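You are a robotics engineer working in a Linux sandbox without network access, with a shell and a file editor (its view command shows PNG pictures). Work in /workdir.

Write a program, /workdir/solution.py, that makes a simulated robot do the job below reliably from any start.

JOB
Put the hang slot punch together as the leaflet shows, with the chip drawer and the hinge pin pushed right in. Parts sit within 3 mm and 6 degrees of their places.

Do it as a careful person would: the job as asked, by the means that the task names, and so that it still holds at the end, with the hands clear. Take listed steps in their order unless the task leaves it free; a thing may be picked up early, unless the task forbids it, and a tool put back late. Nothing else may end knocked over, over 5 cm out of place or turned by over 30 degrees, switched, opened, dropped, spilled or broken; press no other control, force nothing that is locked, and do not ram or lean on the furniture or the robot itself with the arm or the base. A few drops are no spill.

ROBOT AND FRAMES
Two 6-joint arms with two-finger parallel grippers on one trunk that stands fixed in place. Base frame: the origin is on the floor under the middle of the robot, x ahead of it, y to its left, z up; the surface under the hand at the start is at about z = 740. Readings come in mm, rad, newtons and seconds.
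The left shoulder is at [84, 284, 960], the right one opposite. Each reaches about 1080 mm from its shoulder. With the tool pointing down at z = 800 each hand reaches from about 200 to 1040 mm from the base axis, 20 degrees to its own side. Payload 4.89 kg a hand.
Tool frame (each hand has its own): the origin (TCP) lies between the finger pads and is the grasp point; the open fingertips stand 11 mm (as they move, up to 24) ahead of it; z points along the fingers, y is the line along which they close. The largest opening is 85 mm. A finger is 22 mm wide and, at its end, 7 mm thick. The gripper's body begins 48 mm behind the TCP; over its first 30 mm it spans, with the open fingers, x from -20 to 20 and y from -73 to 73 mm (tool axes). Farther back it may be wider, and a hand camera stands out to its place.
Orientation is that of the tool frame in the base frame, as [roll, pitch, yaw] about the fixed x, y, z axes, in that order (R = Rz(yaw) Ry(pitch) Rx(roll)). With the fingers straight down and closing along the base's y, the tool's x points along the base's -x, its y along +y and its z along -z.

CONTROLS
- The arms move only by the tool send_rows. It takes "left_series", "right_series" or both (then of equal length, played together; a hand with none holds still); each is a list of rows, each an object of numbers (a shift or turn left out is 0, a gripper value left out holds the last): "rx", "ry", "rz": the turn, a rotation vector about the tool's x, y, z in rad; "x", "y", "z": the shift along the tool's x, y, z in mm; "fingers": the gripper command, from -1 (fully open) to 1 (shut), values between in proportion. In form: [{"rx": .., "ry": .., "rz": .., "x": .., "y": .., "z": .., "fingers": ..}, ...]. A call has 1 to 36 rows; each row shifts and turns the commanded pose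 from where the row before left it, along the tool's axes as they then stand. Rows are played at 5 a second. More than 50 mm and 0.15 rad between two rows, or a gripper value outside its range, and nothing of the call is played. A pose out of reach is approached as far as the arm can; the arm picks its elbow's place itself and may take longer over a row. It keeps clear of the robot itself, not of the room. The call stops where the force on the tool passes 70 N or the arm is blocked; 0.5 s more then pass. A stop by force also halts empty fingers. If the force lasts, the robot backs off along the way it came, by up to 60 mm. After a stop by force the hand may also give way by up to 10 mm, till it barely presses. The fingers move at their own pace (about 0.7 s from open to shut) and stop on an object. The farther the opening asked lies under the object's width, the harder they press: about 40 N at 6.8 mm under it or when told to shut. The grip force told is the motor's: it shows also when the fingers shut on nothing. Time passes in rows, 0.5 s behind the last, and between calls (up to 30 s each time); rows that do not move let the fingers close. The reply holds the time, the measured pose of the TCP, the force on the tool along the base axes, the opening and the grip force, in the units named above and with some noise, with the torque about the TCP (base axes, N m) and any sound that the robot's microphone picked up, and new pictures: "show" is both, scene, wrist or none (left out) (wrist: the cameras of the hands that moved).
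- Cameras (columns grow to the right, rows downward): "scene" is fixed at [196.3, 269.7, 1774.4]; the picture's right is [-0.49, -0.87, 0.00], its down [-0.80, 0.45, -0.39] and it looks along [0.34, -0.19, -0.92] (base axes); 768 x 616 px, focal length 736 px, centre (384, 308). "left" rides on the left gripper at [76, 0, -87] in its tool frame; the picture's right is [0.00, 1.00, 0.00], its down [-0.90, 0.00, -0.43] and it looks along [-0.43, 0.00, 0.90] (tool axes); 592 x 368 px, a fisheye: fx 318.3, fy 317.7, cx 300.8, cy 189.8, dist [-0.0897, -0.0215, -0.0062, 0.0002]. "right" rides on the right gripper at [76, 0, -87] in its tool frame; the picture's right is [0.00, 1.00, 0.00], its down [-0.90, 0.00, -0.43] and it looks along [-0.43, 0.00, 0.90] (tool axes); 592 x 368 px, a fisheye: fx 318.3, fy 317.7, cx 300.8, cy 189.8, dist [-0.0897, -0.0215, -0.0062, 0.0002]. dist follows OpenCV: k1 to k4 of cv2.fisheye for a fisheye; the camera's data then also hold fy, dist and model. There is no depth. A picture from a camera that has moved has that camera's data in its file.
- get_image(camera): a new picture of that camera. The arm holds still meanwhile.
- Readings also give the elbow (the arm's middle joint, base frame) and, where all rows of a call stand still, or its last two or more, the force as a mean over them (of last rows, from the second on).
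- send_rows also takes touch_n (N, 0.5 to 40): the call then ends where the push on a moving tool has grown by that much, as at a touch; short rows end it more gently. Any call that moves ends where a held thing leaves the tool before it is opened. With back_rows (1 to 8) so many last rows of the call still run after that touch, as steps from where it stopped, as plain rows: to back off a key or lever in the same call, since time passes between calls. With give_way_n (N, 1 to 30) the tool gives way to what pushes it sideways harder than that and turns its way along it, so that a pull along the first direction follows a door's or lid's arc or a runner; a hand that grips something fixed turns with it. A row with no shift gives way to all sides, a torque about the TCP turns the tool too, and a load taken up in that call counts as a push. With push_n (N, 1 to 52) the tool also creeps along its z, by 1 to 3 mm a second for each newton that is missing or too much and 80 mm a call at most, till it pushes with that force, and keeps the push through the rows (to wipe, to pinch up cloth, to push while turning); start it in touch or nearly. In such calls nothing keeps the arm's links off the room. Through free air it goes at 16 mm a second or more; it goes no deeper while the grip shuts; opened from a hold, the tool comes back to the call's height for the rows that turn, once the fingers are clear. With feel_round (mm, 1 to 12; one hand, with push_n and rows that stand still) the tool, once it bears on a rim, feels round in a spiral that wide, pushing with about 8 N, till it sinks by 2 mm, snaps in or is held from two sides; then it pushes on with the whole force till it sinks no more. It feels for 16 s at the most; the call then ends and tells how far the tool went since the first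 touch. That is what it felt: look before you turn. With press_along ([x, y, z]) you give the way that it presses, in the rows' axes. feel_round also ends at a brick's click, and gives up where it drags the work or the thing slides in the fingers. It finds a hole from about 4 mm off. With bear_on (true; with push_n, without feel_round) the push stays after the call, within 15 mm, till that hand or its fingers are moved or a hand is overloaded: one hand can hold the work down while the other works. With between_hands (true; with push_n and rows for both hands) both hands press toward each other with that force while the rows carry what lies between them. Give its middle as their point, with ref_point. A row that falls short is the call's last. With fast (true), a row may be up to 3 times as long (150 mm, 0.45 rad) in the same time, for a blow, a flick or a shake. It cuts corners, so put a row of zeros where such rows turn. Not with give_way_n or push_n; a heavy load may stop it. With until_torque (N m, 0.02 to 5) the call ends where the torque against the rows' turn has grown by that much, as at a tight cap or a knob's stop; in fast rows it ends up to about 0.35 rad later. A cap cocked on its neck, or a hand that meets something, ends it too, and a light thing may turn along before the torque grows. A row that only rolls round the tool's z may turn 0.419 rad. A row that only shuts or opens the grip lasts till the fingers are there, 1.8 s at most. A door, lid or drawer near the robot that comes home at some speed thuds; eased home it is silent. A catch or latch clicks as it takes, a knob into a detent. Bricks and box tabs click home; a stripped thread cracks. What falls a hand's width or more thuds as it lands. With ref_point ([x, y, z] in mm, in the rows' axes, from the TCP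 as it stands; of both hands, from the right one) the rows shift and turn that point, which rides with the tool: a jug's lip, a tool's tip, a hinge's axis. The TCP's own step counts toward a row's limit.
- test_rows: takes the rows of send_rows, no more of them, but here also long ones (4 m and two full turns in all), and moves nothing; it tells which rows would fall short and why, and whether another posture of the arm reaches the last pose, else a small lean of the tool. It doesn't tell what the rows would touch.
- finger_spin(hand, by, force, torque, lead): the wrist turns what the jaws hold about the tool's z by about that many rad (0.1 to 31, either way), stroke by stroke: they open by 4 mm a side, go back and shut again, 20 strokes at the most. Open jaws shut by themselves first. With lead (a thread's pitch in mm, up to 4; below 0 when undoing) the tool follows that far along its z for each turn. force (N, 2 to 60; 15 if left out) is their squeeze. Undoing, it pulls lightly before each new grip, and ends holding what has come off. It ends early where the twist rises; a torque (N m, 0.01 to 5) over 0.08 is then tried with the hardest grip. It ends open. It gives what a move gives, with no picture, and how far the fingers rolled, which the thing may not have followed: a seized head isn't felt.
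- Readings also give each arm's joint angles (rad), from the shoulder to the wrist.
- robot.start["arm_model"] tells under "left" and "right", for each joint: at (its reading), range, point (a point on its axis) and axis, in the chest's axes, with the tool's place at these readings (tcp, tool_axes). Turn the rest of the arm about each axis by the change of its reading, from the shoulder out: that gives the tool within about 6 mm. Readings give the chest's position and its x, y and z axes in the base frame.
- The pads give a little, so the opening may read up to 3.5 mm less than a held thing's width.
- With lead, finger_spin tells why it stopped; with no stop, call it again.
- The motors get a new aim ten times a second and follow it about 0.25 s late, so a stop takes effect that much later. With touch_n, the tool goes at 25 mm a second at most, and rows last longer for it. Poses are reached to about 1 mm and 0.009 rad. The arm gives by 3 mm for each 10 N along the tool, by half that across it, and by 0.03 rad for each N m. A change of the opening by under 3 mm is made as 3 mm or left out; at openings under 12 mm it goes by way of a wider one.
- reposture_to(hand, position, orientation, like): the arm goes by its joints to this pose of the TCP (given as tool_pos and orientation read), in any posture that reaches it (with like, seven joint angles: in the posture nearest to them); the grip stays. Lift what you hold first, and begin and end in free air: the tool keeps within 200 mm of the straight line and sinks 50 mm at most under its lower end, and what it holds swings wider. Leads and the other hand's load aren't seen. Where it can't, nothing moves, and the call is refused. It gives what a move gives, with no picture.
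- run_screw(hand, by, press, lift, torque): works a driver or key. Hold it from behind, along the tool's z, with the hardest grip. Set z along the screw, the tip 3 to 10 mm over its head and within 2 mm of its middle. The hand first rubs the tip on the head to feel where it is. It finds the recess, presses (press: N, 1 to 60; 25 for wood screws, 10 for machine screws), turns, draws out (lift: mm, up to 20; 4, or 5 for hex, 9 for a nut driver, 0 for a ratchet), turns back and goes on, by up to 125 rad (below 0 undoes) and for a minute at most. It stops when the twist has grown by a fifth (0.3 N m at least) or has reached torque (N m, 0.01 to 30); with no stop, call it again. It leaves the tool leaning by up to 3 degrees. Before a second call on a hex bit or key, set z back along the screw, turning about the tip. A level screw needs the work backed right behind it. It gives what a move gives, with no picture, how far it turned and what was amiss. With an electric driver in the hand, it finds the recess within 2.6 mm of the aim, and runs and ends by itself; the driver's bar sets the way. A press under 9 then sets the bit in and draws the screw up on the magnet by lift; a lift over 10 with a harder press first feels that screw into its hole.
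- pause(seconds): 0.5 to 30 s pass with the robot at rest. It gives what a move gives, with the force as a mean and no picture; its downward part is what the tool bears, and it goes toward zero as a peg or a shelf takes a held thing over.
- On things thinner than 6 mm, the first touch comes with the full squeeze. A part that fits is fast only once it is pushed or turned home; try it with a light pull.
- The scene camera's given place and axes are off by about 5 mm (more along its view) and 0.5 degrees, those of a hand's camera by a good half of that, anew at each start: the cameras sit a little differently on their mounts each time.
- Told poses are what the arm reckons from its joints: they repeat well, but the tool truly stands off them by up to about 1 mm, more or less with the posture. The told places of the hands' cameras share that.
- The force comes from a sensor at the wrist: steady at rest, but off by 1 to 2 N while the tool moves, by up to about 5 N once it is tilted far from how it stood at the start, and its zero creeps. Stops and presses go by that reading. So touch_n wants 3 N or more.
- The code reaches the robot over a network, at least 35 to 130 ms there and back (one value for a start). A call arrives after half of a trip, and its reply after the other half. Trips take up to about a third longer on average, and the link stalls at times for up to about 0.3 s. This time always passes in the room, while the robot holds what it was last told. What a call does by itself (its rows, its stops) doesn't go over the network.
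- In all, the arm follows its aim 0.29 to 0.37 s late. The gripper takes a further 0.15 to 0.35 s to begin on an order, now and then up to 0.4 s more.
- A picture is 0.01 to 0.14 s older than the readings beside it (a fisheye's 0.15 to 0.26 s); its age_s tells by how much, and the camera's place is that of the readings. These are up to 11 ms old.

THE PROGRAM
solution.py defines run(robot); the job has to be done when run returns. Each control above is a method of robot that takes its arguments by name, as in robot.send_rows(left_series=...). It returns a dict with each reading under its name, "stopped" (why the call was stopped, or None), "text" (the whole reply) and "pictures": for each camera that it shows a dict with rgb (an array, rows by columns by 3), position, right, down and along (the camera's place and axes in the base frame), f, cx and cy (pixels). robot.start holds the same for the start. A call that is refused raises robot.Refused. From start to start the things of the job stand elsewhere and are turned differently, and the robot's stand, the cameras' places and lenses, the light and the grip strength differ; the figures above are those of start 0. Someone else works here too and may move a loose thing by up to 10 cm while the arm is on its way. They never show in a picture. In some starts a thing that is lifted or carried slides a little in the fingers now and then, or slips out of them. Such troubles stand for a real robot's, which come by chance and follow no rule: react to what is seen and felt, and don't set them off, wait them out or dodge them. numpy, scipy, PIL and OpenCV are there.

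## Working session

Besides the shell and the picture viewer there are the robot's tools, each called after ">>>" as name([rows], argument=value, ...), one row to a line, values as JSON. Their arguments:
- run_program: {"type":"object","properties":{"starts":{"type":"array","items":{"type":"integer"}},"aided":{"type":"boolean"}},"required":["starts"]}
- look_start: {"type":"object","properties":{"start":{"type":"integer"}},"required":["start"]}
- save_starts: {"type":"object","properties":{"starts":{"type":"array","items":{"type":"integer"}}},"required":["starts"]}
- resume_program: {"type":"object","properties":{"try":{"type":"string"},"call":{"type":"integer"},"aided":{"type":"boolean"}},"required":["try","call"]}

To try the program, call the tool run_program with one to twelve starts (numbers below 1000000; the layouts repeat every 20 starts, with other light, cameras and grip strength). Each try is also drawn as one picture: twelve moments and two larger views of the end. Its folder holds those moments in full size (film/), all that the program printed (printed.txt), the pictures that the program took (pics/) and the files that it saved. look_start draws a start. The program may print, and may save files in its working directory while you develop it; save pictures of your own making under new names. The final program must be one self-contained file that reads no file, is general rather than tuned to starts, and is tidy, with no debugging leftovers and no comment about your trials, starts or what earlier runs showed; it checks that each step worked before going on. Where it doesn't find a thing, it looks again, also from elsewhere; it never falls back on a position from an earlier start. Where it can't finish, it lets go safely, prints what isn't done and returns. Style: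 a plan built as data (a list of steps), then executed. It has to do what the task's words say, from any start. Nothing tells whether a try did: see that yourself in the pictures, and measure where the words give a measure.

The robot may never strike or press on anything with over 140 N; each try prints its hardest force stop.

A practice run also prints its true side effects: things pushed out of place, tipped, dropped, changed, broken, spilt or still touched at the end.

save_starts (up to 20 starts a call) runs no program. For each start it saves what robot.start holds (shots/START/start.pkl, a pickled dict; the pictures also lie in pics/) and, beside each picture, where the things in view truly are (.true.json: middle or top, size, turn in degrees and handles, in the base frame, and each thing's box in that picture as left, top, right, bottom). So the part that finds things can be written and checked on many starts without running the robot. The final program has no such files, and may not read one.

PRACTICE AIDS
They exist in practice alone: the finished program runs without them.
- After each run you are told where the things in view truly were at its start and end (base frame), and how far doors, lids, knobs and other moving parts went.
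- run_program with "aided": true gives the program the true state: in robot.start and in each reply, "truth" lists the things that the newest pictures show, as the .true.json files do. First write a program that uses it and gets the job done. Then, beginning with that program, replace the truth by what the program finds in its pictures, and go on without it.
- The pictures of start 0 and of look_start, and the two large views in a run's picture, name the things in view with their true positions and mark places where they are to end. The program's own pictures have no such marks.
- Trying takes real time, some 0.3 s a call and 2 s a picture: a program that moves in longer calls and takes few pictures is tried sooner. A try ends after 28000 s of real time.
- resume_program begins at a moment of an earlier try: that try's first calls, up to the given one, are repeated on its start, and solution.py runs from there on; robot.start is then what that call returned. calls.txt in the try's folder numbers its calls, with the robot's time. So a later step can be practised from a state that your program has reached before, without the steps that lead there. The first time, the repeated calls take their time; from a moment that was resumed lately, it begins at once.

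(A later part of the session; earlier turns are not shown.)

```bash
cd /workdir && cat src/p7_search.py src/p9_plan.py
```

```text
# ------------------------------------------------------------------------------ finding parts

CELL = 2.0              # of the map in which parts stand out from mat and table
ROUGH_SLACK = (20, 20, 0.7, 0.04, 0.04, 0.3)
CLOSE_YAWS = ((-50, 50), (-75, 15), (-15, 75))
SWEEPS = (              # wide views of each half of the table: x and y on the mat, the hand's yaw and lean
    ((0, 60, 90, 15), (0, 230, 90, 15), (0, 400, 90, 15)),
    ((-60, 90, 0, 15), (80, 110, 0, 5), (80, 350, 0, 5), (-70, 370, 0, 15)))


class Finder:
    """Finds things: roughly in wide views, then exactly in close ones."""

    def __init__(self, bench):
        self.bench = bench

    # ---- mat and body

    @staticmethod
    def overview(picture, height):
        """The scene camera's picture laid out on a level grid of 4 mm: the grid, and the logs of red, green and blue."""
        view, grid = View(picture, Frame(LEVEL)), lattice((500, 50, height), (400, 700), 4)
        pixels = view.project(grid)
        return grid, *np.moveaxis(np.log(view.sample(view.soft, pixels).clip(0) + 8), -1, 0) * view.inside(pixels)

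    def place_mat(self, picture):
        """Places the mat roughly: it is a cool oblong on the warm table."""
        grid, red, _, blue = self.overview(picture, self.bench.floor)
        size = np.int32(MAT_HALF / 2) + 1
        inner, outer = (cv2.boxFilter(red - blue, -1, tuple(s.tolist()), normalize=False) for s in (size, size + 10))
        contrast = (outer - inner) / ((size + 10).prod() - size.prod()) - inner / size.prod()
        margin = np.s_[size[1] // 2:-size[1] // 2, size[0] // 2:-size[0] // 2]
        self.bench.mat.T = shift(grid[margin][peaks(contrast[margin], 1, -np.inf, 1)[0]])

    def find_body(self):
        """Looks for the body from above, where it is the green thing on the mat, and then more closely."""
        bench, body = self.bench, self.bench.body
        for arm in bench.arms:
            bench.park(arm)
        picture = bench.robot.get_image(camera='scene')['pictures']['scene']
        if bench.mat.slack is None:
            self.place_mat(picture)
        grid, red, green, blue = self.overview(picture, bench.floor + 30)
        on_mat = (abs(grid - bench.mat.T[:3, 3])[..., :2] < MAT_HALF).all(-1)
        greenness = blur(np.float32(on_mat * (green - np.maximum(red, blue)).clip(0) ** 2), 8)
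        spot = grid[peaks(greenness, 1, -1, 1)[0]] - 30 * Z
        for arm, yaw in ((bench.left, 0), (bench.right, 45), (bench.left, -45)):
            bench.level_body(shift(spot))
            bench.park(bench.other(arm))
            view = bench.look(arm, spot, yaw, 10, 290)
            guesses = propose(body.shape, body.stances, [view], [view.novelty(())], spot, 60)
            guess = self.best_of(body, [view], best_guesses(guesses, 6), np.inf, 2)
            bench.level_body(guess.T)
            print('body', spot, to_twist(guess.T).round(3), round(guess.score, 2))  # debug
            if guess.score > GOOD_FIT:
                bench.body_known = True
                return
        raise Trouble('the body is not to be seen')

    def fit_mat(self, views):
        mat = self.bench.mat
        mat.prior, mat.slack = mat.T, (20, 20, 0.3, 0.001, 0.001, 0.02)
        refit(mat, mat, (28, 28, 0, 0, 0, 0.01), views, self.bench.known())
        print('mat', to_twist(mat.T).round(3), mat.scores.round(2))  # debug
        if mat.score < 0.75 * GOOD_FIT:
            raise Trouble('the mat is not to be made out')

    # ---- loose parts in wide views

    def survey(self, sweep):
        """Looks over the whole table and finds the loose parts anew; gives the views."""
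        bench, views = self.bench, []
        for arm in bench.arms[::-1]:
            bench.park(bench.other(arm))
            views += [bench.look(arm, apply(bench.mat.T, (x, arm.side * y, 0)), -arm.side * yaw, lean, 310)
                      for x, y, yaw, lean in sweep]
        self.fit_mat(views)
        self.assign([part for part in bench.parts if not part.fitted], views)
        return views

    def assign(self, parts, views):
        """Gives each part the place that suits it best, the large parts first and the clearest first."""
        for part in parts:
            part.put(None)
        for group in filter(None, ([p for p in parts if not p.kind.slight], [p for p in parts if p.kind is PIN],
                                   [p for p in parts if p.kind is SPRING])):
            grid, charts = self.charts(views)
            guesses = {p.kind: self.guesses(p, views, grid, charts) for p in {p.kind: p for p in group}.values()}
            for guess, part in sorted(((g, p) for p in group for g in guesses[p.kind]), key=lambda pair: -pair[0].score):
                print('   ', part.name, apply(guess.T, part.shape.centre).round(), round(guess.score, 2), 'taken' if self.taken(part, guess.T) else '') if guess.score > 0.3 else 0  # debug
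                if part.T is None and guess.score > 0.75 * GOOD_FIT and not self.taken(part, guess.T):
                    part.lay(guess.T)

    def taken(self, part, T):
        """Whether another loose part lies where this one would at pose T."""
        points = apply(T, [solid.mean(0) for solid in part.shape.solids])
        return any(other.distances(points).min() < 3 for other in self.bench.loose(but=part)
                   if part.kind.slight or not other.kind.slight)

    def charts(self, views):
        """A grid over the table, and what each view shows there that is not known."""
        mat = self.bench.mat
        grid = lattice(apply(mat.T, (-6, 0, 0)), (192, 590), CELL)
        beyond = (abs(apply(inv(mat.T), grid)[..., :2]) - MAT_HALF).max(-1)
        return grid, [Chart(view, grid, (beyond < -4, beyond > 7), self.bench.known()) for view in views]

    def guesses(self, part, views, grid, charts):
        """Poses for the part where something of its size and tint stands out, the best first."""
        kind, radius, found = part.kind, part.shape.radius, []
        seen = sum(chart.seen for chart in charts)
        share = sum(chart.odd * np.exp(-((chart.tint - kind.tint) ** 2).sum(2) / 0.07 ** 2)
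                    * (chart.busy if kind.slight else 1) for chart in charts) / np.maximum(seen, 1)
        sigma, spread = (2.2, radius + 2) if kind.slight else (radius / CELL / 2.3, 10 + 0.35 * radius)
        blobs = blobness(np.float32(share), sigma)
        novelties = {view: view.novelty(self.bench.known(but=part)) for view in views}
        for place in peaks(blobs, 8 if kind.slight else 4, 0.2 * blobs.max() + 0.002, 2.5 * sigma):
            spot = grid[place]
            near = sorted(views, key=lambda view: angle(spot - view.world[:3, 3], view.world[:3, 2]))
            near = [view for view in near if view.shows(spot)][:2] or near[:1]
            guesses = self.proposals(part, near, [novelties[view] for view in near], spot, spread)
            guess = self.best_of(part, near, best_guesses(guesses, 5), ROUGH_SLACK, 0 if kind.slight else 2)
            middles = np.vstack([(solid + 2 * solid.mean(0)) / 3 for solid in part.shape.solids])
            i, j = np.round((apply(guess.T, middles) - grid[0, 0])[:, :2] / CELL).astype(int).T
            under = j.clip(0, len(grid) - 1), i.clip(0, len(grid[0]) - 1)
            cover = share[under].sum() / max(1, (seen[under] > 0).sum())
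            print('      ', part.name, spot.round(), round(float(blobs[place]), 3), apply(guess.T, part.shape.centre).round(), round(guess.score, 2), 'cover', round(float(cover), 2))  # debug
            found.append(replace(guess, score=guess.score * min(1, 0.5 + 1.5 * cover)))
        part.put(None)
        return best_guesses(found, 5)

    def proposals(self, part, views, novelties, spot, spread):
        """Poses near the spot: on the mat or the table, or on what stands there."""
        bench, floors = self.bench, set()
        for thing in (bench.room, *bench.known(but=part)):
            for corners in (apply(thing.world, solid) for solid in thing.shape.solids):
                if norm(spot[:2] - spot[:2].clip(corners.min(0)[:2], corners.max(0)[:2])) < 0.7 * part.shape.radius:
                    floors.add(round(corners[:, 2].max()))
        deep_on_mat = (abs(apply(inv(bench.mat.T), spot)[:2]) < MAT_HALF - 0.5 * part.shape.radius).all()
        floors = [z for z in floors if bench.floor - (3 if deep_on_mat else 9) < z < bench.floor + TRAVEL_HEIGHT]
        guesses = [guess for floor in floors
                   for guess in propose(part.shape, part.stances, views, novelties, np.r_[spot[:2], floor], spread)]
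        return [replace(guess, score=guess.score * self.plausible(part, guess.T, 4))
                for guess in sorted(guesses, key=lambda g: -g.score)[:60]]

    def plausible(self, part, T, tolerance):
        """1 if the part rests on something at pose T; less the more it floats, or sinks into mat, table or rests."""
        bench, points = self.bench, apply(T, np.vstack([part.shape.points[::3], part.shape.corners]))
        gap = min(thing.distances(points).min() for thing in (bench.mat, bench.room))
        if gap > tolerance:
            gap = max(0, min(thing.distances(points).min() for thing in bench.known(but=part)))
        return max(0.3, 1 - 0.12 * max(0, abs(gap) - tolerance))

    def fitted(self, part, views, guess, slack, search=False):
        """The guess after a fit, which leaves the part at that pose."""
        known, slack = self.bench.known(but=part), np.minimum(part.kind.slack, slack)
        for view in views:
            view.shake.T = view.shake.prior
        part.lay(guess.T, slack)
        if search:
            across = 0.3 * part.shape.radius
            refit(part, part.parent, np.minimum(slack, (across, across, 9, 0.15, 0.15, 0.1)), views, known)
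        else:
            fit([part], views, (7, 5) + FINE if part.shape.radius > 20 else FINE, known)
        score = (part.score + part.scores.min()) / 2 * self.plausible(part, part.world, 2) - 0.03 * guess.unusual
        if part.kind.slight:
            score *= min(1, min(view.glitter(part) for view in views) / 0.045)
        return Guess(score, part.world, guess.unusual)

    def best_of(self, part, views, guesses, slack, keep):
        """Fits the guesses, searches round the best few, and leaves the part at the very best."""
        guesses = [self.fitted(part, views, guess, slack) for guess in guesses]
        guesses += [self.fitted(part, views, guess, slack, search=True)
                    for guess in best_guesses(guesses, keep) if guess.score > 0.6 * GOOD_FIT]
        return self.fitted(part, views, best_guesses(guesses, 1)[0], slack)

    # ---- one part in close views

    def best_pose(self, part, views, spot, spread, hints=()):
        """Leaves the part at the pose near the spot that fits best, and gives its score."""
        novelties = [view.novelty(self.bench.known(but=part)) for view in views]
        guesses = best_guesses(self.proposals(part, views, novelties, spot, spread), 4 + len(part.stances))
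        return self.best_of(part, views, guesses + [Guess(0, T) for T in hints], np.inf, 2 + len(part.stances) // 3).score

    def spots(self, part):
        """Where to look for the part: where it was, round about there, and then wherever it seems to be."""
        bench = self.bench
        if part.T is not None:
            part.last_seen = part.centre
            yield part.last_seen
        if part.last_seen is not None:
            spot = np.r_[part.last_seen[:2], bench.floor]
            arm = bench.nearer(spot)
            bench.park(bench.other(arm))
            views = [bench.look(arm, spot, yaw, 10, 310) for yaw in (45, -45)]
            guesses = self.likely(part, views)
            yield from (apply(guess.T, part.shape.centre) for guess in guesses[:2] if guess.score > GOOD_FIT)
            if bench.body.distances([spot + 10 * Z])[0] < 50:
                yield apply(bench.body.T @ part.track[0], part.shape.centre)
                yield from apply(bench.body.T, [(-32, 0, 25), (45, 0, 55), (5, 35, 25), (5, -35, 25)])
            yield from (apply(guess.T, part.shape.centre) for guess in guesses[:3])
        part.stances = part.kind.stances
        for sweep in SWEEPS[::-1]:
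            yield from (apply(guess.T, part.shape.centre) for guess in self.likely(part, self.survey(sweep))[:3])

    def likely(self, part, views):
        part.put(None)
        guesses = self.guesses(part, views, *self.charts(views))
        print('   likely', [(apply(g.T, part.shape.centre).round().tolist(), round(float(g.score), 2)) for g in guesses])  # debug
        return [guess for guess in guesses if guess.score > 0.5 * GOOD_FIT and not self.taken(part, guess.T)]

    def locate(self, part, arm=None):
        """Finds the part's exact pose; gives the arm that looked and its views."""
        bench = self.bench
        for count, spot in enumerate(self.spots(part)):
            looker = arm or bench.nearer(spot)
            bench.park(bench.other(looker))
            views = [bench.look(looker, spot, yaw, -5, 180) for yaw in CLOSE_YAWS[part.looks % len(CLOSE_YAWS)]]
            part.looks += 1
            track = [bench.body.T @ T for T in part.track]
            score = self.best_pose(part, views, spot, 22, [T for T in track if norm(apply(T, part.shape.centre) - spot) < 45])
            print('found', part.name, part.centre.round(1), part.world[2, :3].round(3), round(heading(part.world)), part.scores.round(2), round(score, 2))  # debug
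            if score > max(GOOD_FIT, 0.51 - 0.015 * count) and not self.taken(part, part.world):
                self.check_neighbours(part, views)
                return looker, views
            part.put(None)
        raise Trouble(f'the {part.name} is not to be seen')

    def check_neighbours(self, part, views):
        """Makes sure of the loose parts that lie where the fingers may want to go."""
        shakes = [view.shake.T for view in views]
        for other in self.bench.loose(but=part):
            was, spot = other.world, other.centre
            if part.distances(apply(was, other.shape.points)).min() < 35 and all(view.shows(spot) for view in views):
                score = self.best_pose(other, views, spot, 12, [was])
                print('   neighbour', other.name, spot.round(1), other.centre.round(1), round(score, 2))  # debug
                if score < 0.7 * GOOD_FIT:
                    other.lose(spot)
                elif score < 1.2 * GOOD_FIT or self.taken(other, other.world):
                    other.lay(was)
        for view, shake in zip(views, shakes):
            view.shake.T = shake


# ---------------------------------------------------------------------------------- the plan

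@dataclass(frozen=True, eq=False)
class Step:
    """One picture of the leaflet. Poses and points are in the body's frame."""
    kind: Kind
    skill: type
    seat: np.ndarray
    start: float                # the part is lined up this far before its seat
    enough: float               # it is safely in once it is this near its seat
    focus: tuple                # where it goes in
    nudges: tuple               # where it is tried, one place after the other
    touch: float = 7.0          # the force (N) that tells that it has caught on its way in
    lead: tuple = (0, 0, 0)     # the point of the part that goes in first, in the part's frame

    @property
    def track(self):
        return [shift(-gap * self.skill.way) @ self.seat for gap in np.arange(0, self.start, 4)]


def nudges(*shifts):
    """Twice where it is measured to be, then to either side by each of the shifts."""
    return (0 * X, 0 * X, *(sign * way for way in shifts for sign in (1, -1)))


PLAN = [
    Step(DRAWER, SlideIn, shift((-20.1, 30, 2.3)), 80, 58, (-20.1, -48, 10), nudges(1.2 * X, Z), 10),
    Step(DIE, LowerIn, shift((POST_X, 0, 20)), 41, 4.5, (-5, 0, 45), nudges(X, Y)),
    Step(GUIDE, LowerIn, shift((POST_X, 0, 24)), 37, 3, (-5, 0, 45), nudges(X, Y)),
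    Step(SPRING, LowerIn, shift((POST_X, -POST_Y, 34)), 27, 13, (POST_X, -POST_Y, 50), nudges(1.8 * X)[1:], 4.5),
    Step(SPRING, LowerIn, shift((POST_X, POST_Y, 34)), 27, 13, (POST_X, POST_Y, 50), nudges(1.8 * X)[1:], 4.5),
    Step(HEAD, LowerIn, shift((POST_X, 0, 50)), 12, 2.2, (-5, 0, 50), nudges(X, Y)),
    Step(LEVER, LowerIn, shift((45, 0, 60)), 24, 1.8, (15, 0, 60), nudges(0.8 * Y, X)),
    Step(PIN, SlideIn, shift((45, -BODY_SIDE, 60)), 88, 50, (45, -48, 60), nudges(1.2 * X, 1.2 * Z), 10, (0, 76, 0)),
]
ATTEMPTS = 7


def persist(name, action, recover=lambda: None, attempts=3):
    """Tries an action till it works; False if it never does."""
    for _ in range(attempts):
        print('==', name)  # debug
        try:
            action()
            return True
        except Trouble as trouble:
            print(f'{name}: {trouble}')
            recover()
    return False


def prepare(bench, finder):
    """Finds mat and body, tunes the hand cameras on the body, and looks the loose parts over."""
    finder.place_mat(bench.robot.start['pictures']['scene'])
    finder.find_body()
    for arm in bench.arms:
        bench.park(bench.other(arm))
        bench.calibrate(arm)
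    finder.survey(SWEEPS[0])


def run(robot):
    bench = Bench(robot, [Part(step.kind, step.track) for step in PLAN])
    finder = Finder(bench)
    fittings = [step.skill(bench, finder, step, part) for step, part in zip(PLAN, bench.parts)]
    to_do = list(fittings)
    if persist('looking round', lambda: prepare(bench, finder)):
        while to_do and persist(to_do[0].part.name, to_do[0].attempt, to_do[0].recover, ATTEMPTS):
            to_do.pop(0)
    if not to_do:
        drawer = fittings[0]
        if not (persist('last look', drawer.inspect, attempts=1) or persist(drawer.part.name, drawer.attempt, drawer.recover)):
            to_do = [drawer]
    for arm in bench.arms:
        persist(f'clearing the {arm.name} hand', lambda: bench.park(arm))
    if to_do:
        print('Not done:', ', '.join(fitting.part.name for fitting in to_do))
    else:
        print('The punch is put together.')
```

```bash
cd /workdir && cat src/p8_skills.py
```

```text
# ------------------------------------------------------------------------------ handling parts

HOVER = 42.0            # how far short of a part the open fingers wait
STEEPEST = 58           # the most that a hand leans from straight down


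class Handling:
    """Picks one part up, and sets it down at a free place in the stance in which it is best picked up."""

    def __init__(self, bench, finder, part):
        self.bench, self.finder, self.part = bench, finder, part
        self.arm, self.grasp, self.closed, self.failed = None, None, False, []

    @property
    def holding(self):
        return self.closed and abs(self.arm.opening - self.grasp.hold.width + 1) < 3.5

    @property
    def in_hand(self):
        return self.part.parent.T @ self.part.T

    def tilt_cost(self, hold, tool):
        """The cost of a grip for setting the part down: how far the hand would have to lean."""
        lean = angle(tool[:3, 2], -self.part.kind.stances[0].pose[2, :3])
        return hold.cost / 3 + lean / 6 + 2 * max(0, lean - 45)

    def choose_grasp(self, arm, grip_cost, suits=lambda grasp: True):
        """The cheapest grasp that the arm reaches, that has room for the fingers and that suits; or None."""
        bench, part, kind = self.bench, self.part, self.part.kind
        options, lying = [], part.world @ np.array(kind.twins)
        for hold, tool in kind.grips:
            picks, cost = lying @ tool, grip_cost(hold, tool)
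            leans, rolls = np.degrees(np.arccos(-picks[:, 2, 2].clip(-1, 1))), np.degrees(np.arcsin(picks[:, 2, 1].clip(-1, 1)))
            costs = cost + (leans ** 2 + rolls ** 2) / 90 + 3 * (1 + picks[:, 0, 0])
            options += [(costs[i], picks[i], tool, hold)
                        for i in np.flatnonzero((leans < STEEPEST) & (abs(rolls) < 35) & (cost < np.inf))]
        near = [thing for thing in bench.known(but=part) if thing.distances([part.centre])[0] < 220] + [bench.mat]
        best, least = None, np.inf
        for cost, pick, tool, hold in sorted(options, key=lambda option: option[0]):
            if cost >= least:
                break
            cost += sum(80 / (1 + (apart(pick, other, 25) / 8) ** 2) for other in self.failed)
            if cost >= least or not all(arm.reaches(pick @ shift(-back * Z), bench.room) for back in (0, HOVER)):
                continue
            for aside in (0, -4, 4, -8, 8):
                for shy in np.arange(0, 4.3, 0.6):
                    move = shift((aside, 0, -shy))
                    if bench.clearance(pick @ move, hold.width, [bench.room, *near]) > 0.9:
                        break
                else:
                    continue
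                for gap in (7, 4):
                    grasp = Grasp(arm, pick @ move, inv(tool @ move), hold, hold.width + 2 * gap)
                    total = cost + 3 * abs(aside) + 6 * shy + 4 * (7 - gap)
                    if total < least:
                        room = min(bench.clearance(grasp.pick @ shift(-back * Z), grasp.opening, near)
                                   for back in (0, 14, 28, HOVER))
                        total += 8 * max(0, 8 - room)
                        if (room > 0.7 and total < least and bench.clearance(grasp.pick, hold.width + 3, [part]) > 0.3
                                and suits(grasp)):
                            best, least = grasp, total
        print('   grasp cost', round(least, 1))  # debug
        return best

    def take(self, grasp, views):
        """Goes to the part, looks once more, and grips it."""
        bench, part, arm, before = self.bench, self.part, grasp.arm, self.part.world
        self.arm = arm
        self.failed.append(grasp.pick)
        bench.park(bench.other(arm))
        bench.travel(arm, grasp.pick @ shift(-HOVER * Z), opening=grasp.opening)
        fit([part], views + [bench.picture(arm, shake=None)], (5,) + FINE, bench.known())
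        pick = part.world @ inv(before) @ grasp.pick
        print('pick', arm.name, pick[:3, 3].round(1), np.round(lean_and_yaw(pick)[0], 2), round(lean_and_yaw(pick)[1]), grasp.hold.point, grasp.opening, 'moved', (pick - grasp.pick)[:3, 3].round(1), part.scores.round(2))  # debug
        if part.scores.min() < 0.75 * GOOD_FIT:
            raise Trouble(f'the {part.name} has moved')
        self.grasp = grasp
        if arm.move(pick @ shift(-6 * Z), pace=5, touch_n=8) and arm.move(pick, pace=2, touch_n=8):
            arm.settle(pick, (0, 0, 0))
        elif norm((arm.tool - pick)[:3, 3]) < 2.5:
            arm.go(shift(0.5 * Z) @ arm.aim)
        else:
            raise Trouble(f'the fingers met something by the {part.name}')
        miss = to_twist(inv(arm.tool) @ pick) * (1, 0, 1, 0, 1, 0)
        arm.grip(0)
        print('grip', arm.opening, arm.readings[arm.name + '_grip_force'], arm.force, miss.round(3))  # debug
        if abs(arm.opening - grasp.hold.width + 1) > 3.5:
            raise Trouble(f'the fingers missed the {part.name}')
        self.closed = True
        self.failed.pop()
        contact = shift(apply(grasp.in_hand, grasp.hold.point))
        part.put(inv(contact) @ grasp.in_hand, None, Frame(from_twist(miss) @ contact, part.kind.slip, arm.hand))

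    def let_go(self):
        """Opens the fingers and draws them back."""
        arm, opening = self.arm, self.grasp.opening
        if arm.opening < opening - 2:
            arm.grip(min(opening, arm.opening + 11) if self.holding else opening)
        self.grasp, self.closed = None, False
        arm.go(arm.aim @ shift(-HOVER * Z), pace=12)

    def set_down(self):
        bench, arm, part, in_hand = self.bench, self.arm, self.part, self.in_hand
        spot, up, options = bench.free_spot(arm, part), in_hand[:3, :3] @ part.kind.stances[0].pose[2, :3], []
        points = np.vstack([apply(in_hand, part.shape.corners), gripper_shape(round(arm.opening)).skin])
        for yaw, axis, lean in itertools.product(range(-180, 180, 30), (X, Y), range(-54, 55, 3)):
            R = turn(Z, yaw) @ DOWN @ turn(axis, lean)
            tool = placed(R, apply(in_hand, part.shape.centre), spot)
            tool[2, 3] += spot[2] - apply(tool, points)[:, 2].min()
            drop = apply(tool @ in_hand, part.shape.corners)[:, 2].min() - spot[2]
            options.append((angle(R[:3, :3] @ up, Z) + 4 * drop + abs(yaw) / 60, tool))
        bench.park(bench.other(arm))
        for _, tool in sorted(options, key=lambda option: option[0]):
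            if (bench.clearance(tool, self.grasp.opening, bench.known(but=part)) > 6
                    and all(arm.reaches(tool @ shift(-back * Z), bench.room) for back in (0, HOVER))):
                print('set down', part.name, spot, round(_, 1))  # debug
                bench.travel(arm, shift(6 * Z) @ tool, part)
                arm.move(shift(-2 * Z) @ tool, pace=1, touch_n=4)
                break
        else:
            raise Trouble(f'there is no place for the {part.name}')
        if not self.holding:
            raise Trouble(f'the {part.name} has slipped out of the fingers')
        part.lay(part.world)
        if angle(arm.tool[:3, :3] @ up, Z) > 20:
            part.lose(part.centre)
        part.stances = part.kind.stances
        self.let_go()

    def move_aside(self, looker, views):
        """Moves the part, just located, to a free place. False if the fingers cannot get at it."""
        grasp = self.choose_grasp(looker, self.tilt_cost) or self.choose_grasp(self.bench.other(looker), self.tilt_cost)
        if grasp:
            self.take(grasp, views)
            self.set_down()
        return bool(grasp)

    def recover(self):
        """Leaves the part lying free and the hand clear of it."""
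        if self.grasp is None:
            return
        if self.holding:
            with suppress(Trouble):
                return self.set_down()
        if self.holding:
            with suppress(Trouble):
                self.arm.move(shift((self.bench.floor - self.arm.aim[2, 3]) * Z) @ self.arm.aim, pace=3, touch_n=5)
        if self.closed:
            self.part.lose(self.part.centre)
        self.part.stances = self.part.kind.stances
        with suppress(Trouble):
            self.let_go()


# ------------------------------------------------------------------------------ fitting parts

FIRM_PUSH = 30.0        # N
WATCHER_SLACK = (1.5, 1.5, 1.5, 0.003, 0.003, 0.003)
SEAT_SLACK = (5, 5, 5, 0.1, 0.1, 0.1)


class Fitting(Handling):
    """One step: a hand fetches the part and brings it to its seat while the other hand watches."""
    way = None          # in the body's frame: the direction in which the part goes in,
    camera_side = None  # the side from which the hand's own camera sees that best,
    lean = 0            # and how far the hand leans back from the body
    watch_yaw = 0

    def __init__(self, bench, finder, step, part):
        super().__init__(bench, finder, part)
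        self.step, self.body, self.helping = step, bench.body, None

    @property
    def watcher(self):
        return self.bench.other(self.arm)

    def before_seat(self, gap, nudge=(0, 0, 0)):
        """The part's pose in the world when it still has `gap` to go."""
        return self.body.T @ shift(nudge - gap * self.way) @ self.step.seat

    def offset(self):
        """How the part stands to its seat: the way still to go, the shift across that way, and the turn (rad)."""
        seat = self.before_seat(0)
        twist = to_twist(inv(seat) @ self.part.like(seat))
        return -twist[:3] @ self.way, norm(cross(twist[:3], self.way)), norm(twist[3:])

    def within(self, gap):
        """Whether the part is in line with its seat and no farther than `gap` from it."""
        along, across, turned = self.offset()
        return -3 < along < gap and across < 2.4 and turned < max(0.085, 1.7 / self.part.shape.radius)

    # ---- fetching

    def grip_cost(self, hold, tool):
        off = angle(tool[:3, 2], apply(turn(X, self.lean), -Z))
        return hold.cost + off ** 2 / 45 + 40 * (tool[:3, 0] @ self.camera_side < 0) if off < 52 else np.inf

    def finger_room(self, grasp, gap):
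        bench, tool = self.bench, self.before_seat(gap) @ inv(grasp.in_hand)
        return bench.clearance(tool, grasp.hold.width + 10, [bench.room, *bench.known(but=self.part)])

    def suits(self, grasp):
        """Whether the part can go in while it is held so."""
        return (self.finger_room(grasp, self.step.enough - 0.5) > 0.3
                and grasp.arm.reaches(self.before_seat(self.step.start) @ inv(grasp.in_hand), self.bench.room))

    def move_other(self, other):
        self.helping = Handling(self.bench, self.finder, other)
        if not self.helping.move_aside(*self.finder.locate(other)):
            raise Trouble(f'the {other.name} is in the way')

    def fetch(self):
        """Takes the part so that it can go in, after moving it or its neighbour if need be. False if it is in already."""
        bench, part = self.bench, self.part
        for _ in range(4):
            self.arm, views = self.finder.locate(part, self.only_arm)
            if self.within(self.step.enough if self.only_arm else 2.5):
                return False
            for arm in (self.arm,) if self.only_arm else (self.arm, self.watcher):
                grasp = self.choose_grasp(arm, self.grip_cost, self.suits)
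                if grasp:
                    self.take(grasp, views)
                    return True
            if not self.move_aside(self.arm, views):
                gaps = {other: other.distances(apply(part.world, part.shape.points)).min() for other in bench.loose(but=part)}
                if min(gaps.values(), default=np.inf) > 30:
                    break
                self.move_other(min(gaps, key=gaps.get))
        raise Trouble(f'the fingers cannot get at the {part.name}')

    def recover(self):
        if self.helping:
            self.helping.recover()
        super().recover()

    # ---- going in

    def two_views(self):
        """What both hands see of the body, which is followed in these views."""
        bench = self.bench
        bench.face(self.watcher, apply(self.body.T, self.step.focus),
                   heading(self.body.T) - self.watcher.side * self.watch_yaw, -28, 220)
        views = [bench.picture(self.arm, shake=None), bench.picture(self.watcher, WATCHER_SLACK)]
        bench.track_body(views)
        return views

    def measure(self):
        """Measures the held part and the body together."""
        if not self.holding:
            raise Trouble(f'the {self.part.name} has slipped out of the fingers')
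        part, contact, known = self.part, self.part.parent, self.bench.known()
        views, contact.prior = self.two_views(), contact.T
        was = contact.T  # debug
        if contact.slack:
            refit(part, contact, np.multiply(contact.slack, (1.5, 0, 1.5, 0, 1, 0)), views, known)
            fit([part, self.body], views, FINE, known)
        print('  measure', part.scores.round(2), 'slip', to_twist(inv(was) @ contact.T).round(3), 'body', self.body.scores.round(2), to_twist(self.body.T).round(3))  # debug

    def line_up(self, nudge):
        """Brings the held part in line with its seat, looking again after every large correction."""
        arm = self.arm
        for _ in range(4):
            self.measure()
            ready = self.before_seat(self.step.start, nudge)
            off = to_twist(inv(self.part.world) @ ready)
            arm.settle(ready @ inv(self.in_hand), apply(self.in_hand, self.step.lead), self.body.T[:3, :3] @ self.way)
            print('  off', off.round(3), 'left', to_twist(inv(ready) @ self.part.world).round(3))  # debug
            if norm(off * np.r_[1 - abs(self.way), 60, 60, 60]) < 3:
                return

    def advance(self, stages):
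        """Moves the held part in by stages (gap, pace, force) till a touch; gives the gap that is left."""
        arm, way = self.arm, self.body.T[:3, :3] @ self.way
        for gap, pace, force in stages:
            free = arm.move(shift((self.offset()[0] - gap) * way) @ arm.aim, pace=pace, touch_n=force)
            print('  gap', round(self.offset()[0], 1), 'force', arm.force, self.watcher.force, 'free' if free else 'STOP')  # debug
            if not free:
                break
        return self.offset()[0]

    def insert(self):
        """Lines the part up and moves it in; where it catches, it is drawn back and tried a little aside."""
        step, arm = self.step, self.arm
        self.bench.travel(arm, self.before_seat(step.start + 4, 4 * Z) @ inv(self.in_hand), self.part)
        for nudge in step.nudges:
            self.line_up(np.array(nudge))
            ready = arm.aim
            if self.go_in() < step.enough:
                self.part.put(inv(self.body.T) @ self.part.world, None, self.body)
                self.part.fitted = True
                return self.let_go()
            self.come_back(ready)
        raise Trouble(f'the {self.part.name} does not go in')

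    def come_back(self, ready):
        self.arm.go(ready, pace=4)

    def inspect(self):
        """Looks at the part, let go, from two sides, and makes sure that it sits in its place."""
        part, views, known = self.part, self.two_views(), self.bench.known()
        results = []
        for i, T in enumerate(part.track[:6]):
            part.put(T, SEAT_SLACK, self.body)
            results.append((fit([part], views, (5,) + FINE, known) - 0.08 * (i > 0), part.T))
        score, part.T = max(results, key=lambda result: result[0])
        part.slack = None
        print('  inspect', part.name, np.round([r[0] for r in results], 2), to_twist(inv(part.track[0]) @ part.T).round(3), self.body.scores.round(2), to_twist(self.body.T).round(3))  # debug
        if score < 0.95 * GOOD_FIT or not self.within(self.flush):
            part.lay(part.world)
            part.stances = part.kind.stances
            raise Trouble(f'the {part.name} does not sit in its place')

    def attempt(self):
        if not self.bench.body_known:
            self.finder.find_body()
        self.clear_way()
        if self.fetch():
            self.insert()
        elif self.within(self.flush):
            self.part.put(self.step.seat, None, self.body)
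            self.part.fitted = True
            return
        self.press_home()
        self.inspect()


class LowerIn(Fitting):
    """Sets a part down on the posts or between the cheeks."""
    way, camera_side, watch_yaw, flush, only_arm = -Z, -X, 75, 2.5, None

    def clear_way(self):
        """From above, nothing is in the way."""

    def go_in(self):
        return self.advance([(self.step.start - 8, 1.0, self.step.touch), (-2, 2.2, 7)])

    def press_home(self):
        """Its weight keeps it down."""


class SlideIn(Fitting):
    """Slides a part in from the right and presses it home, while the left hand backs the body."""
    way, camera_side, lean, watch_yaw, flush = Y, Y, 12, 45, 1.5

    @property
    def only_arm(self):
        return self.bench.right

    def pusher(self, gap):
        """The right hand's pose as its shut fingers touch the end of the part, `gap` before the seat."""
        x, _, z = self.step.focus
        butt = self.step.seat[1, 3] + self.part.shape.corners[:, 1].min() - gap
        return self.body.T @ placed(turn(X, 15) @ turn(Z, 90) @ DOWN, (-FINGER_HALF_WIDTH, 0, fingertip(0)), (x, butt, z))

    def backer(self, gap):
        """The left hand's pose with its fingertips `gap` from the body's far side, in line with the push."""
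        x, _, z = self.step.focus
        return self.body.T @ placed(turn(X, -22) @ turn(Z, -90) @ DOWN, (-FINGER_HALF_WIDTH, 0, fingertip(10)),
                                    (x, BODY_SIDE + gap, max(z, 15)))

    def suits(self, grasp):
        backer, tool = Frame(self.backer(0), shape=gripper_shape(10)), self.before_seat(7) @ inv(grasp.in_hand)
        return super().suits(grasp) and all(
            self.bench.clearance(tool @ shift(-back * Z), grasp.opening, [backer]) > 12 for back in (0, HOVER))

    def clear_way(self):
        """Moves other parts out of the lane in which the part and the fingers will go."""
        bench, gaps = self.bench, np.arange(0, self.step.start + 10, 8)
        lane = np.vstack([apply(self.before_seat(gap), self.part.shape.points[::2]) for gap in gaps]
                         + [apply(self.pusher(gap - 10), gripper_shape(34).skin) for gap in gaps]
                         + [apply(self.backer(gap), gripper_shape(10).skin) for gap in (0, 15)])
        for other in bench.loose(but=self.part):
            print('   lane', other.name, other.distances(lane).min().round()) if other.distances(lane).min() < 30 else 0  # debug
            if other.distances(lane).min() < 9:
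                self.move_other(other)

    def back_body(self):
        if apart(self.watcher.aim, self.backer(0.7), 50) > 6:
            self.bench.travel(self.watcher, self.backer(12), opening=10)
            self.watcher.move(self.backer(0.7), pace=2.5, touch_n=6)

    def unback_body(self):
        self.watcher.go(shift(15 * self.body.T[:3, 1]) @ self.watcher.aim, pace=5)

    def go_in(self):
        step = self.step
        short = next((gap for gap in np.arange(7, step.enough, 2) if self.finger_room(self.grasp, gap) > 2), step.enough - 2)
        self.back_body()
        return self.advance([(step.start - 9, 3, step.touch), (step.start - 17, 1.0, step.touch), (short, 2.2, 16)])

    def come_back(self, ready):
        super().come_back(ready)
        self.unback_body()

    def press_home(self):
        """Pushes the part's end with the shut fingers."""
        bench, arm, gap = self.bench, self.arm, max(0, self.offset()[0])
        arm.go(shift(-(gap + 18) * self.body.T[:3, 1]) @ arm.aim)
        self.back_body()
        bench.travel(arm, self.pusher(gap + 16), opening=0)
        arm.move(self.pusher(gap + 4), pace=4, touch_n=15)
        arm.move(self.pusher(-24), pace=1.2, touch_n=FIRM_PUSH)
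        print('  push', ((arm.tool - self.pusher(0))[:3, 3] @ self.body.T[:3, 1]).round(1), arm.force, self.watcher.force, self.watcher.tool[:3, 3], arm.readings['stopped'])  # debug
        arm.go(self.pusher(gap + 16), pace=5)
        self.unback_body()
        self.part.put(self.step.seat, None, self.body)
        self.part.fitted = True

    def inspect(self):
        self.bench.face(self.arm, apply(self.body.T, self.step.focus), heading(self.body.T) + 40, -5, 200)
        super().inspect()
```

```bash
cd /workdir && cat dev/hook.py dev/build.py dev/data.py dev/show.py; echo ------; cat tmp/t30.py tmp/t31.py tmp/t32.py; ls; ls tmp | head -80
```

```text
# ---- development logging (left out of the final build)
import pickle as _pickle, traceback as _traceback, time as _time
np.set_printoptions(suppress=True, linewidth=200)
_LOG = dict(views=[], fits=[], calls=[])
_fit, _run, _view_init = fit, run, View.__init__
_NCALL = [0]
import builtins as _builtins
_DBG = open('debug.txt', 'w')
def _dbg(*a):
    _builtins.print(f'[{_NCALL[0]}]', *a, file=_DBG, flush=True)
def print(*a):
    _builtins.print(*a); _dbg(*a)

def _init(self, picture, mount, grippers=()):
    _view_init(self, picture, mount, grippers)
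    self.index = len(_LOG['views'])
    _LOG['views'].append(dict(picture={k: (v if k != 'rgb' else cv2.imencode('.png', v)[1]) for k, v in picture.items()},
                              mount=mount.T, grippers=[(g.T, g.opening) for g in grippers], truth=_LOG.get('truth'), call=_NCALL[0]))
View.__init__ = _init
_gr = Arm.gripper.fget
def _gripper(self):
    g = _gr(self); g.opening = round(self.opening); return g
Arm.gripper = property(_gripper)

_best_fit = best_fit
_DEPTH = [0]
def best_fit(thing, frame, starts, views, reaches, blockers=()):
    before = [thing.world]
    _DEPTH[0] += 1
    out = _best_fit(thing, frame, starts, views, reaches, blockers)
    _DEPTH[0] -= 1
    _note([thing], before, views, blockers)
    return out

def fit(things, views, reaches=ROUGH, blockers=()):
    before = [t.world for t in things]
    out = _fit(things, views, reaches, blockers)
    if not _DEPTH[0]:
        _note(things, before, views, blockers)
    return out

def _note(things, before, views, blockers):
    _LOG['fits'].append(dict(things=[(getattr(t, 'name', 'mat'), t.world, b, t.score) for t, b in zip(things, before)],
                             views=[(v.index, v.world) for v in views],
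                             blockers=[(getattr(t, 'name', 'mat'), t.world) for t in blockers if t not in things]))

class _Proxy:
    def __init__(self, robot):
        self._r = robot; self.start = robot.start; self.Refused = robot.Refused
    def __getattr__(self, name):
        f = getattr(self._r, name)
        def call(**kw):
            _NCALL[0] += 1
            r = f(**kw)
            if r.get('truth'): _LOG['truth'] = r['truth']
            _LOG.setdefault('cpu', []).append(_time.process_time())
            _LOG['calls'].append((name, {k: v for k, v in kw.items()}, {k: v for k, v in r.items() if k != 'pictures'}))
            for line in r['text'].split('\n'):
                if any(w in line for w in ('sound', 'heard', 'click', 'thud', 'left the')):
                    _dbg('   !!', line[:200])
            return r
        return call

def run(robot):
    t0 = _time.process_time()
    try:
        _run(_Proxy(robot))
    except Exception:
        print(_traceback.format_exc()[-1500:])
    finally:
        print('cpu', round(_time.process_time() - t0), 'pictures', len(_LOG['views']))
        _pickle.dump(_LOG, open('log.pkl', 'wb'))
import sys, glob, re
src = ''.join(open(f).read() for f in sorted(glob.glob('/workdir/src/p*.py')))
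open('/workdir/dev/sol.py', 'w').write(src)
if '--final' in sys.argv:
    out = ''.join(l for l in src.splitlines(True) if not l.rstrip().endswith('# debug'))
else:
    src = ''.join(l.replace('print(', '_dbg(') if l.rstrip().endswith('# debug') else l for l in src.splitlines(True))
    out = src + '\n\n' + ''.join(open(a).read() for a in sys.argv[1:] if a.endswith('.py')) + open('/workdir/dev/hook.py').read()
open('/workdir/solution.py', 'w').write(out)
compile(out, 'solution.py', 'exec')
import time, sys; sys.path.insert(0,'/workdir/dev')
from show import *
from bench import calib
import os
def survey_data(run):
    """scene view, 6 survey views, truth, mat frame, body part"""
    L=load(run); r=int(run.split('_')[0])
    if r==8:
        idx=(5,6,7,18,19,20); cal=((1,2,3,4),(14,15,16,17))
    else:
        idx=(5,6,7,12,13,14); cal=((1,2,3,4),(8,9,10,11))
    truth={}
    for i in (0,)+idx[:3 if r==8 else 6]:
        for t in L['views'][i]['truth']: truth[t['name'],tuple(t['centre'])]=t
    T=[t for t in truth.values()]
    m=mat_of(run); T=layout(int(run.split('_')[1]))
    fn=f'/workdir/tmp/mounts_{run}.pkl'
    if not os.path.exists(fn):
        pickle.dump([calib(L,c,shift(m+(42,0,0)))[0].T for c in cal],open(fn,'wb'))
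    ms=pickle.load(open(fn,'rb'))
    views=[getview(L,i) for i in idx]
    for k,v in enumerate(views): v.mount.T=ms[k//3]
    body=Part(BODY); body.put(shift(m+(42,0,0)))
    return getview(L,0),views,T,Frame(shift(m),shape=mat_shape()),body
RUNS=['8_0','8_6','8_10','8_11','9_0','9_1','9_2','9_11']
import json
def layout(start):
    T={}
    for f in sorted(glob.glob(f'/workdir/shots/{start%20}/**/*.true.json',recursive=True)):
        d=json.load(open(f)); d=d if isinstance(d,list) else d.get('things',d)
        for t in d: T[t['name'],tuple(t['centre'])]=t
    return list(T.values())
def mat_of(run):
    m=[np.array(t['centre']) for t in layout(int(run.split('_')[1])) if 'mat' in t['name']][0]; m[2]=746; return m
"""show.py RUN 'fit indices or name' [cols] : overlays of logged fits"""
import sys, pickle, glob; sys.path.insert(0, '/workdir/dev')
from sol import *
from mont import mont, lab
np.set_printoptions(suppress=True, linewidth=200)
KINDS = {k.name: k for k in (BODY, DRAWER, DIE, GUIDE, SPRING, HEAD, LEVER, PIN)}
SH = {n: k.shape for n, k in KINDS.items()}; SH['mat'] = mat_shape()
def load(run):
    r, _, st = str(run).partition('_')
    return pickle.load(open(glob.glob(f'/workdir/runs/{int(r):03d}_start{st or "*"}/log.pkl')[0], 'rb'))
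def getview(L, i, world=None):
    d = L['views'][i]; p = dict(d['picture']); p['rgb'] = cv2.imdecode(p['rgb'], 1)
    v = View(p, Frame(d['mount']), [Frame(T, shape=gripper_shape(o)) for T, o in d['grippers']])
    if world is not None: v.mount.T = inv(v.told) @ world
    return v
def overlay(v, things, blockers=(), size=(560, 420), whole=False, label='', first_only=False, gam=0.65):
    P = []
    for t in things:
        pts, tan = v.visible(t.shape, t.world, [o for o in (*things, *blockers, *v.grippers) if o is not t])
        if len(pts):
            n, off, w = v.edges(pts, tan, 2); P.append(np.c_[v.project(pts), off, w])
    box = (P[0] if first_only else np.vstack(P))[:, :2] if P else None
    if whole or not P: lo, hi = np.zeros(2, int), v.size
    else: lo, hi = np.maximum(box.min(0) - 20, 0).astype(int), np.minimum(box.max(0) + 20, v.size).astype(int)
    im = v.rgb[lo[1]:hi[1], lo[0]:hi[0]]; sc = min(size[0] / im.shape[1], size[1] / im.shape[0])
    im = (255 * (cv2.resize(im, None, fx=sc, fy=sc, interpolation=cv2.INTER_CUBIC) / 255.) ** gam).astype(np.uint8)
    for x, y, off, w in (np.vstack(P) if P else []):
        c = (0, 0, 255) if w == 0 else ((0, 255, 0) if abs(off) < 0.7 else (255, 0, 0))
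        cv2.circle(im, tuple(int(round(a * 8)) for a in (np.array([x, y]) - lo + 0.5) * sc - 0.5), 6, c, -1, cv2.LINE_AA, 3)
    return lab(im, label)
def fit_images(L, k, **kw):
    f = L['fits'][k]
    things = [Frame(T, shape=SH[n]) for n, T, _, _ in f['things']]; bl = [Frame(T, shape=SH[n]) for n, T in f['blockers']]
    return [overlay(getview(L, i, W), things, bl, label=f"f{k} v{i} " + ' '.join(f"{t[0].split()[-1]} {t[3]:.2f}" for t in f['things']), **kw) for i, W in f['views']]
if __name__ == '__main__':
    L = load(sys.argv[1])
    if len(sys.argv) == 2:
        last = None
        for k, f in enumerate(L['fits']):
            key = ([i for i, _ in f['views']], [t[0].split()[-1] for t in f['things']])
            if key != last: print(f"\nf{k}", *key, 'call', L['views'][key[0][0]]['call'], end=' ')
            print('/'.join(f'{t[3]:.2f}' for t in f['things']), end=' '); last = key
        print()
    else:
        ims = []
        for a in sys.argv[2].split(','):
            ims += [overlay(getview(L, int(a[1:])), [], label=a, size=(592, 420))] if a[0] == 'v' else fit_images(L, int(a), whole='w' in sys.argv[4:], first_only='f' in sys.argv[4:])
        mont(ims, int(sys.argv[3]) if len(sys.argv) > 3 else 3, '/workdir/tmp/m.png')
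------
from sys import path, argv; path.insert(0,'/workdir/dev')
from data import *
from t15 import fake
ims=[]
for run in ('10_25','10_31','10_20','10_23','10_27','10_36'):
    L=load(run); b=fake(Frame(None,shape=mat_shape()),Part(BODY)); f=Finder(b)
    for i in (0,1,2):
        d=L['views'][i]; p=dict(d['picture']); p['rgb']=cv2.imdecode(p['rgb'],1)
        if p.get('dist') is None:
            f.place_mat(p); print(run,i,b.mat.T[:3,3]-mat_of(run))
            if run in ('10_25','10_31') and i<2: ims.append(lab(p['rgb'],f'{run} {i}'))
mont(ims,2,'/workdir/tmp/m.png')
"""cache survey situations: views + mat + body + large parts as the program finds them"""
from sys import path, argv; path.insert(0,'/workdir/dev')
from data import *
import sol; sol.print=lambda *a:0
from t15 import fake
def wide_sets(run):
    L=load(run); out=[]
    for k,f in enumerate(L['fits']):
        if f['things'][0][0]=='mat' and len(f['views'])>=6: out.append(k)
    return L,out
def situation(run,k=None):
    if k is None:
        scene,views,T,mat,body=survey_data(run); b=fake(mat,body); f=Finder(b); f.fit_mat(views)
    else:
        L=load(run); F=L['fits'][k]; views=[getview(L,i) for i,_ in F['views']]
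        body=Part(BODY); body.put(next(T for n,T in F['blockers'] if 'body' in n)); b=fake(Frame(F['things'][0][1],shape=mat_shape()),body); f=Finder(b); f.fit_mat(views)
        T={}
        for i,_ in F['views']:
            for t in L['views'][i]['truth']: T[t['name'],tuple(t['centre'])]=t
        T=list(T.values())
    return b,f,views,T
if __name__=='__main__':
    cases=[(r,None) for r in RUNS]+[(r,k) for r in ('10_20','10_23','10_27','10_36') for k in wide_sets(r)[1][:2 if r in('10_36','10_27') else 1]]
    D={}
    for run,k in cases:
        b,f,views,T=situation(run,k)
        f.assign([p for p in b.parts if p.kind is not SPRING],views)
        D[run,k]=[None if p.T is None else p.world for p in b.parts]
        print(run,k,[(p.name.split()[-1],None if p.T is None else float(round(min([norm(p.centre-t['centre']) for t in T if t['name']==p.name],default=-1),1))) for p in b.parts if p.kind is not SPRING],flush=True)
    pickle.dump(D,open('/workdir/tmp/large.pkl','wb'))
from sys import path, argv; path.insert(0,'/workdir/dev')
from t31 import *
D=pickle.load(open('/workdir/tmp/large.pkl','rb'))
def get(run,k):
    fn=f'/workdir/tmp/sit_{run}_{k}.pkl'
    if not os.path.exists(fn):
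        b,f,views,T=situation(run,k)
        pickle.dump((b.mat.T,b.body.T,[dict(rgb=v.rgb,W=v.world,g=[(g.T,next(o for o in range(90) if gripper_shape(o) is g.shape)) for g in v.grippers],f=v.focal,m=v.middle,d=v.bend) for v in views],T),open(fn,'wb'))
    M,B,vs,T=pickle.load(open(fn,'rb')); body=Part(BODY); body.put(B); b=fake(Frame(M,shape=mat_shape()),body)
    views=[View(dict(rgb=d['rgb'],right=d['W'][:3,0],down=d['W'][:3,1],along=d['W'][:3,2],position=d['W'][:3,3],f=d['f'][0],fy=d['f'][1],cx=d['m'][0],cy=d['m'][1],dist=d['d']),Frame(np.eye(4)),[Frame(T_,shape=gripper_shape(o)) for T_,o in d['g']]) for d in vs]
    for p,P in zip(b.parts,D[run,k]):
        if P is not None: p.lay(P)
    return b,Finder(b),views,T
def sparkle(v,things,s=0.7,w=1.6):
    g=blur(np.log(v.soft+8).mean(2),s) if s else np.log(v.soft+8).mean(2)
    gx,gy=(cv2.Sobel(g,cv2.CV_32F,*d)/8 for d in((1,0),(0,1)))
    nov=(v.novelty(things)>0.9).astype(np.float32); nov=cv2.erode(nov,np.ones((3,3),np.uint8))
    xx,yy,xy=(blur(a*nov,w) for a in (gx*gx,gy*gy,gx*gy))
    return np.sqrt(np.maximum((xx+yy)/2-np.hypot((xx-yy)/2,xy),0))
if __name__=='__main__':
  ims=[]
  for run,k in D:
    b,f,views,T=get(run,k)
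    grid=lattice(apply(b.mat.T,(-6,0,7)),(192,590),2); maps=[];seen=[]
    for v in views:
        px=v.project(grid); sp=blur(sparkle(v,b.known(),0),2)
        ok=v.inside(px,0.8)&(v.sample(v.covered(b.known()),px)==0)
        maps.append(v.sample(sp,px).clip(1e-4)); seen.append(ok)
    maps=np.array(maps); seen=np.array(seen); n=seen.sum(0)
    gm=np.exp((np.log(maps)*seen).sum(0)/np.maximum(n,1))*(n>0)
    true=[np.array(t['centre']) for t in T if 'spring' in t['name']]
    out=[]
    for pl in peaks(gm,6,0,8):
        d=min(norm(grid[pl][:2]-t[:2]) for t in true)
        out.append(f"{'*' if d<10 else ''}{gm[pl]*1000:.0f}({n[pl]})"+(f'@{(grid[pl]-b.mat.T[:3,3])[:2].round()}' if d>=10 and len(out)<3 else ''))
    print(run,k,*out)
    ims.append(np.uint8(np.clip(gm.T[::-1,::-1]*6000,0,255)))
  cv2.imwrite('/workdir/tmp/m.png',np.vstack([np.hstack(ims[i:i+3]) for i in range(0,12,3)]))
dev
pics
runs
shots
solution.py
src
src_old1
src_old2
start0
tmp
a.png
a.txt
b.png
b.txt
cases.pkl
f1.txt
f2.txt
large.pkl
leaf0.png
m.png
m0.png
m1.pkl
m1.png
m2.pkl
m2.png
m3.pkl
m5.pkl
mounts_8_0.pkl
mounts_8_10.pkl
mounts_8_11.pkl
mounts_8_6.pkl
mounts_9_0.pkl
mounts_9_1.pkl
mounts_9_11.pkl
mounts_9_2.pkl
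prof.out
scenes0.png
scenes1.png
scenes2.png
scenes3.png
scenes4.png
sit_10_20_26.pkl
sit_10_23_26.pkl
sit_10_27_19.pkl
sit_10_36_19.pkl
sit_10_36_323.pkl
sit_8_0_None.pkl
sit_8_10_None.pkl
sit_8_11_None.pkl
sit_8_6_None.pkl
sit_9_0_None.pkl
sit_9_11_None.pkl
sit_9_1_None.pkl
sit_9_2_None.pkl
t1.py
t10.py
t11.py
t12.py
t13.py
t14.py
t15.py
t16.py
t17.py
t18.py
t19.py
t2.py
t20.py
t21.py
t3.py
t30.py
t31.py
t32.py
t4.py
t5.py
t6.py
t7.py
t8.py
t9.py
top.txt
```

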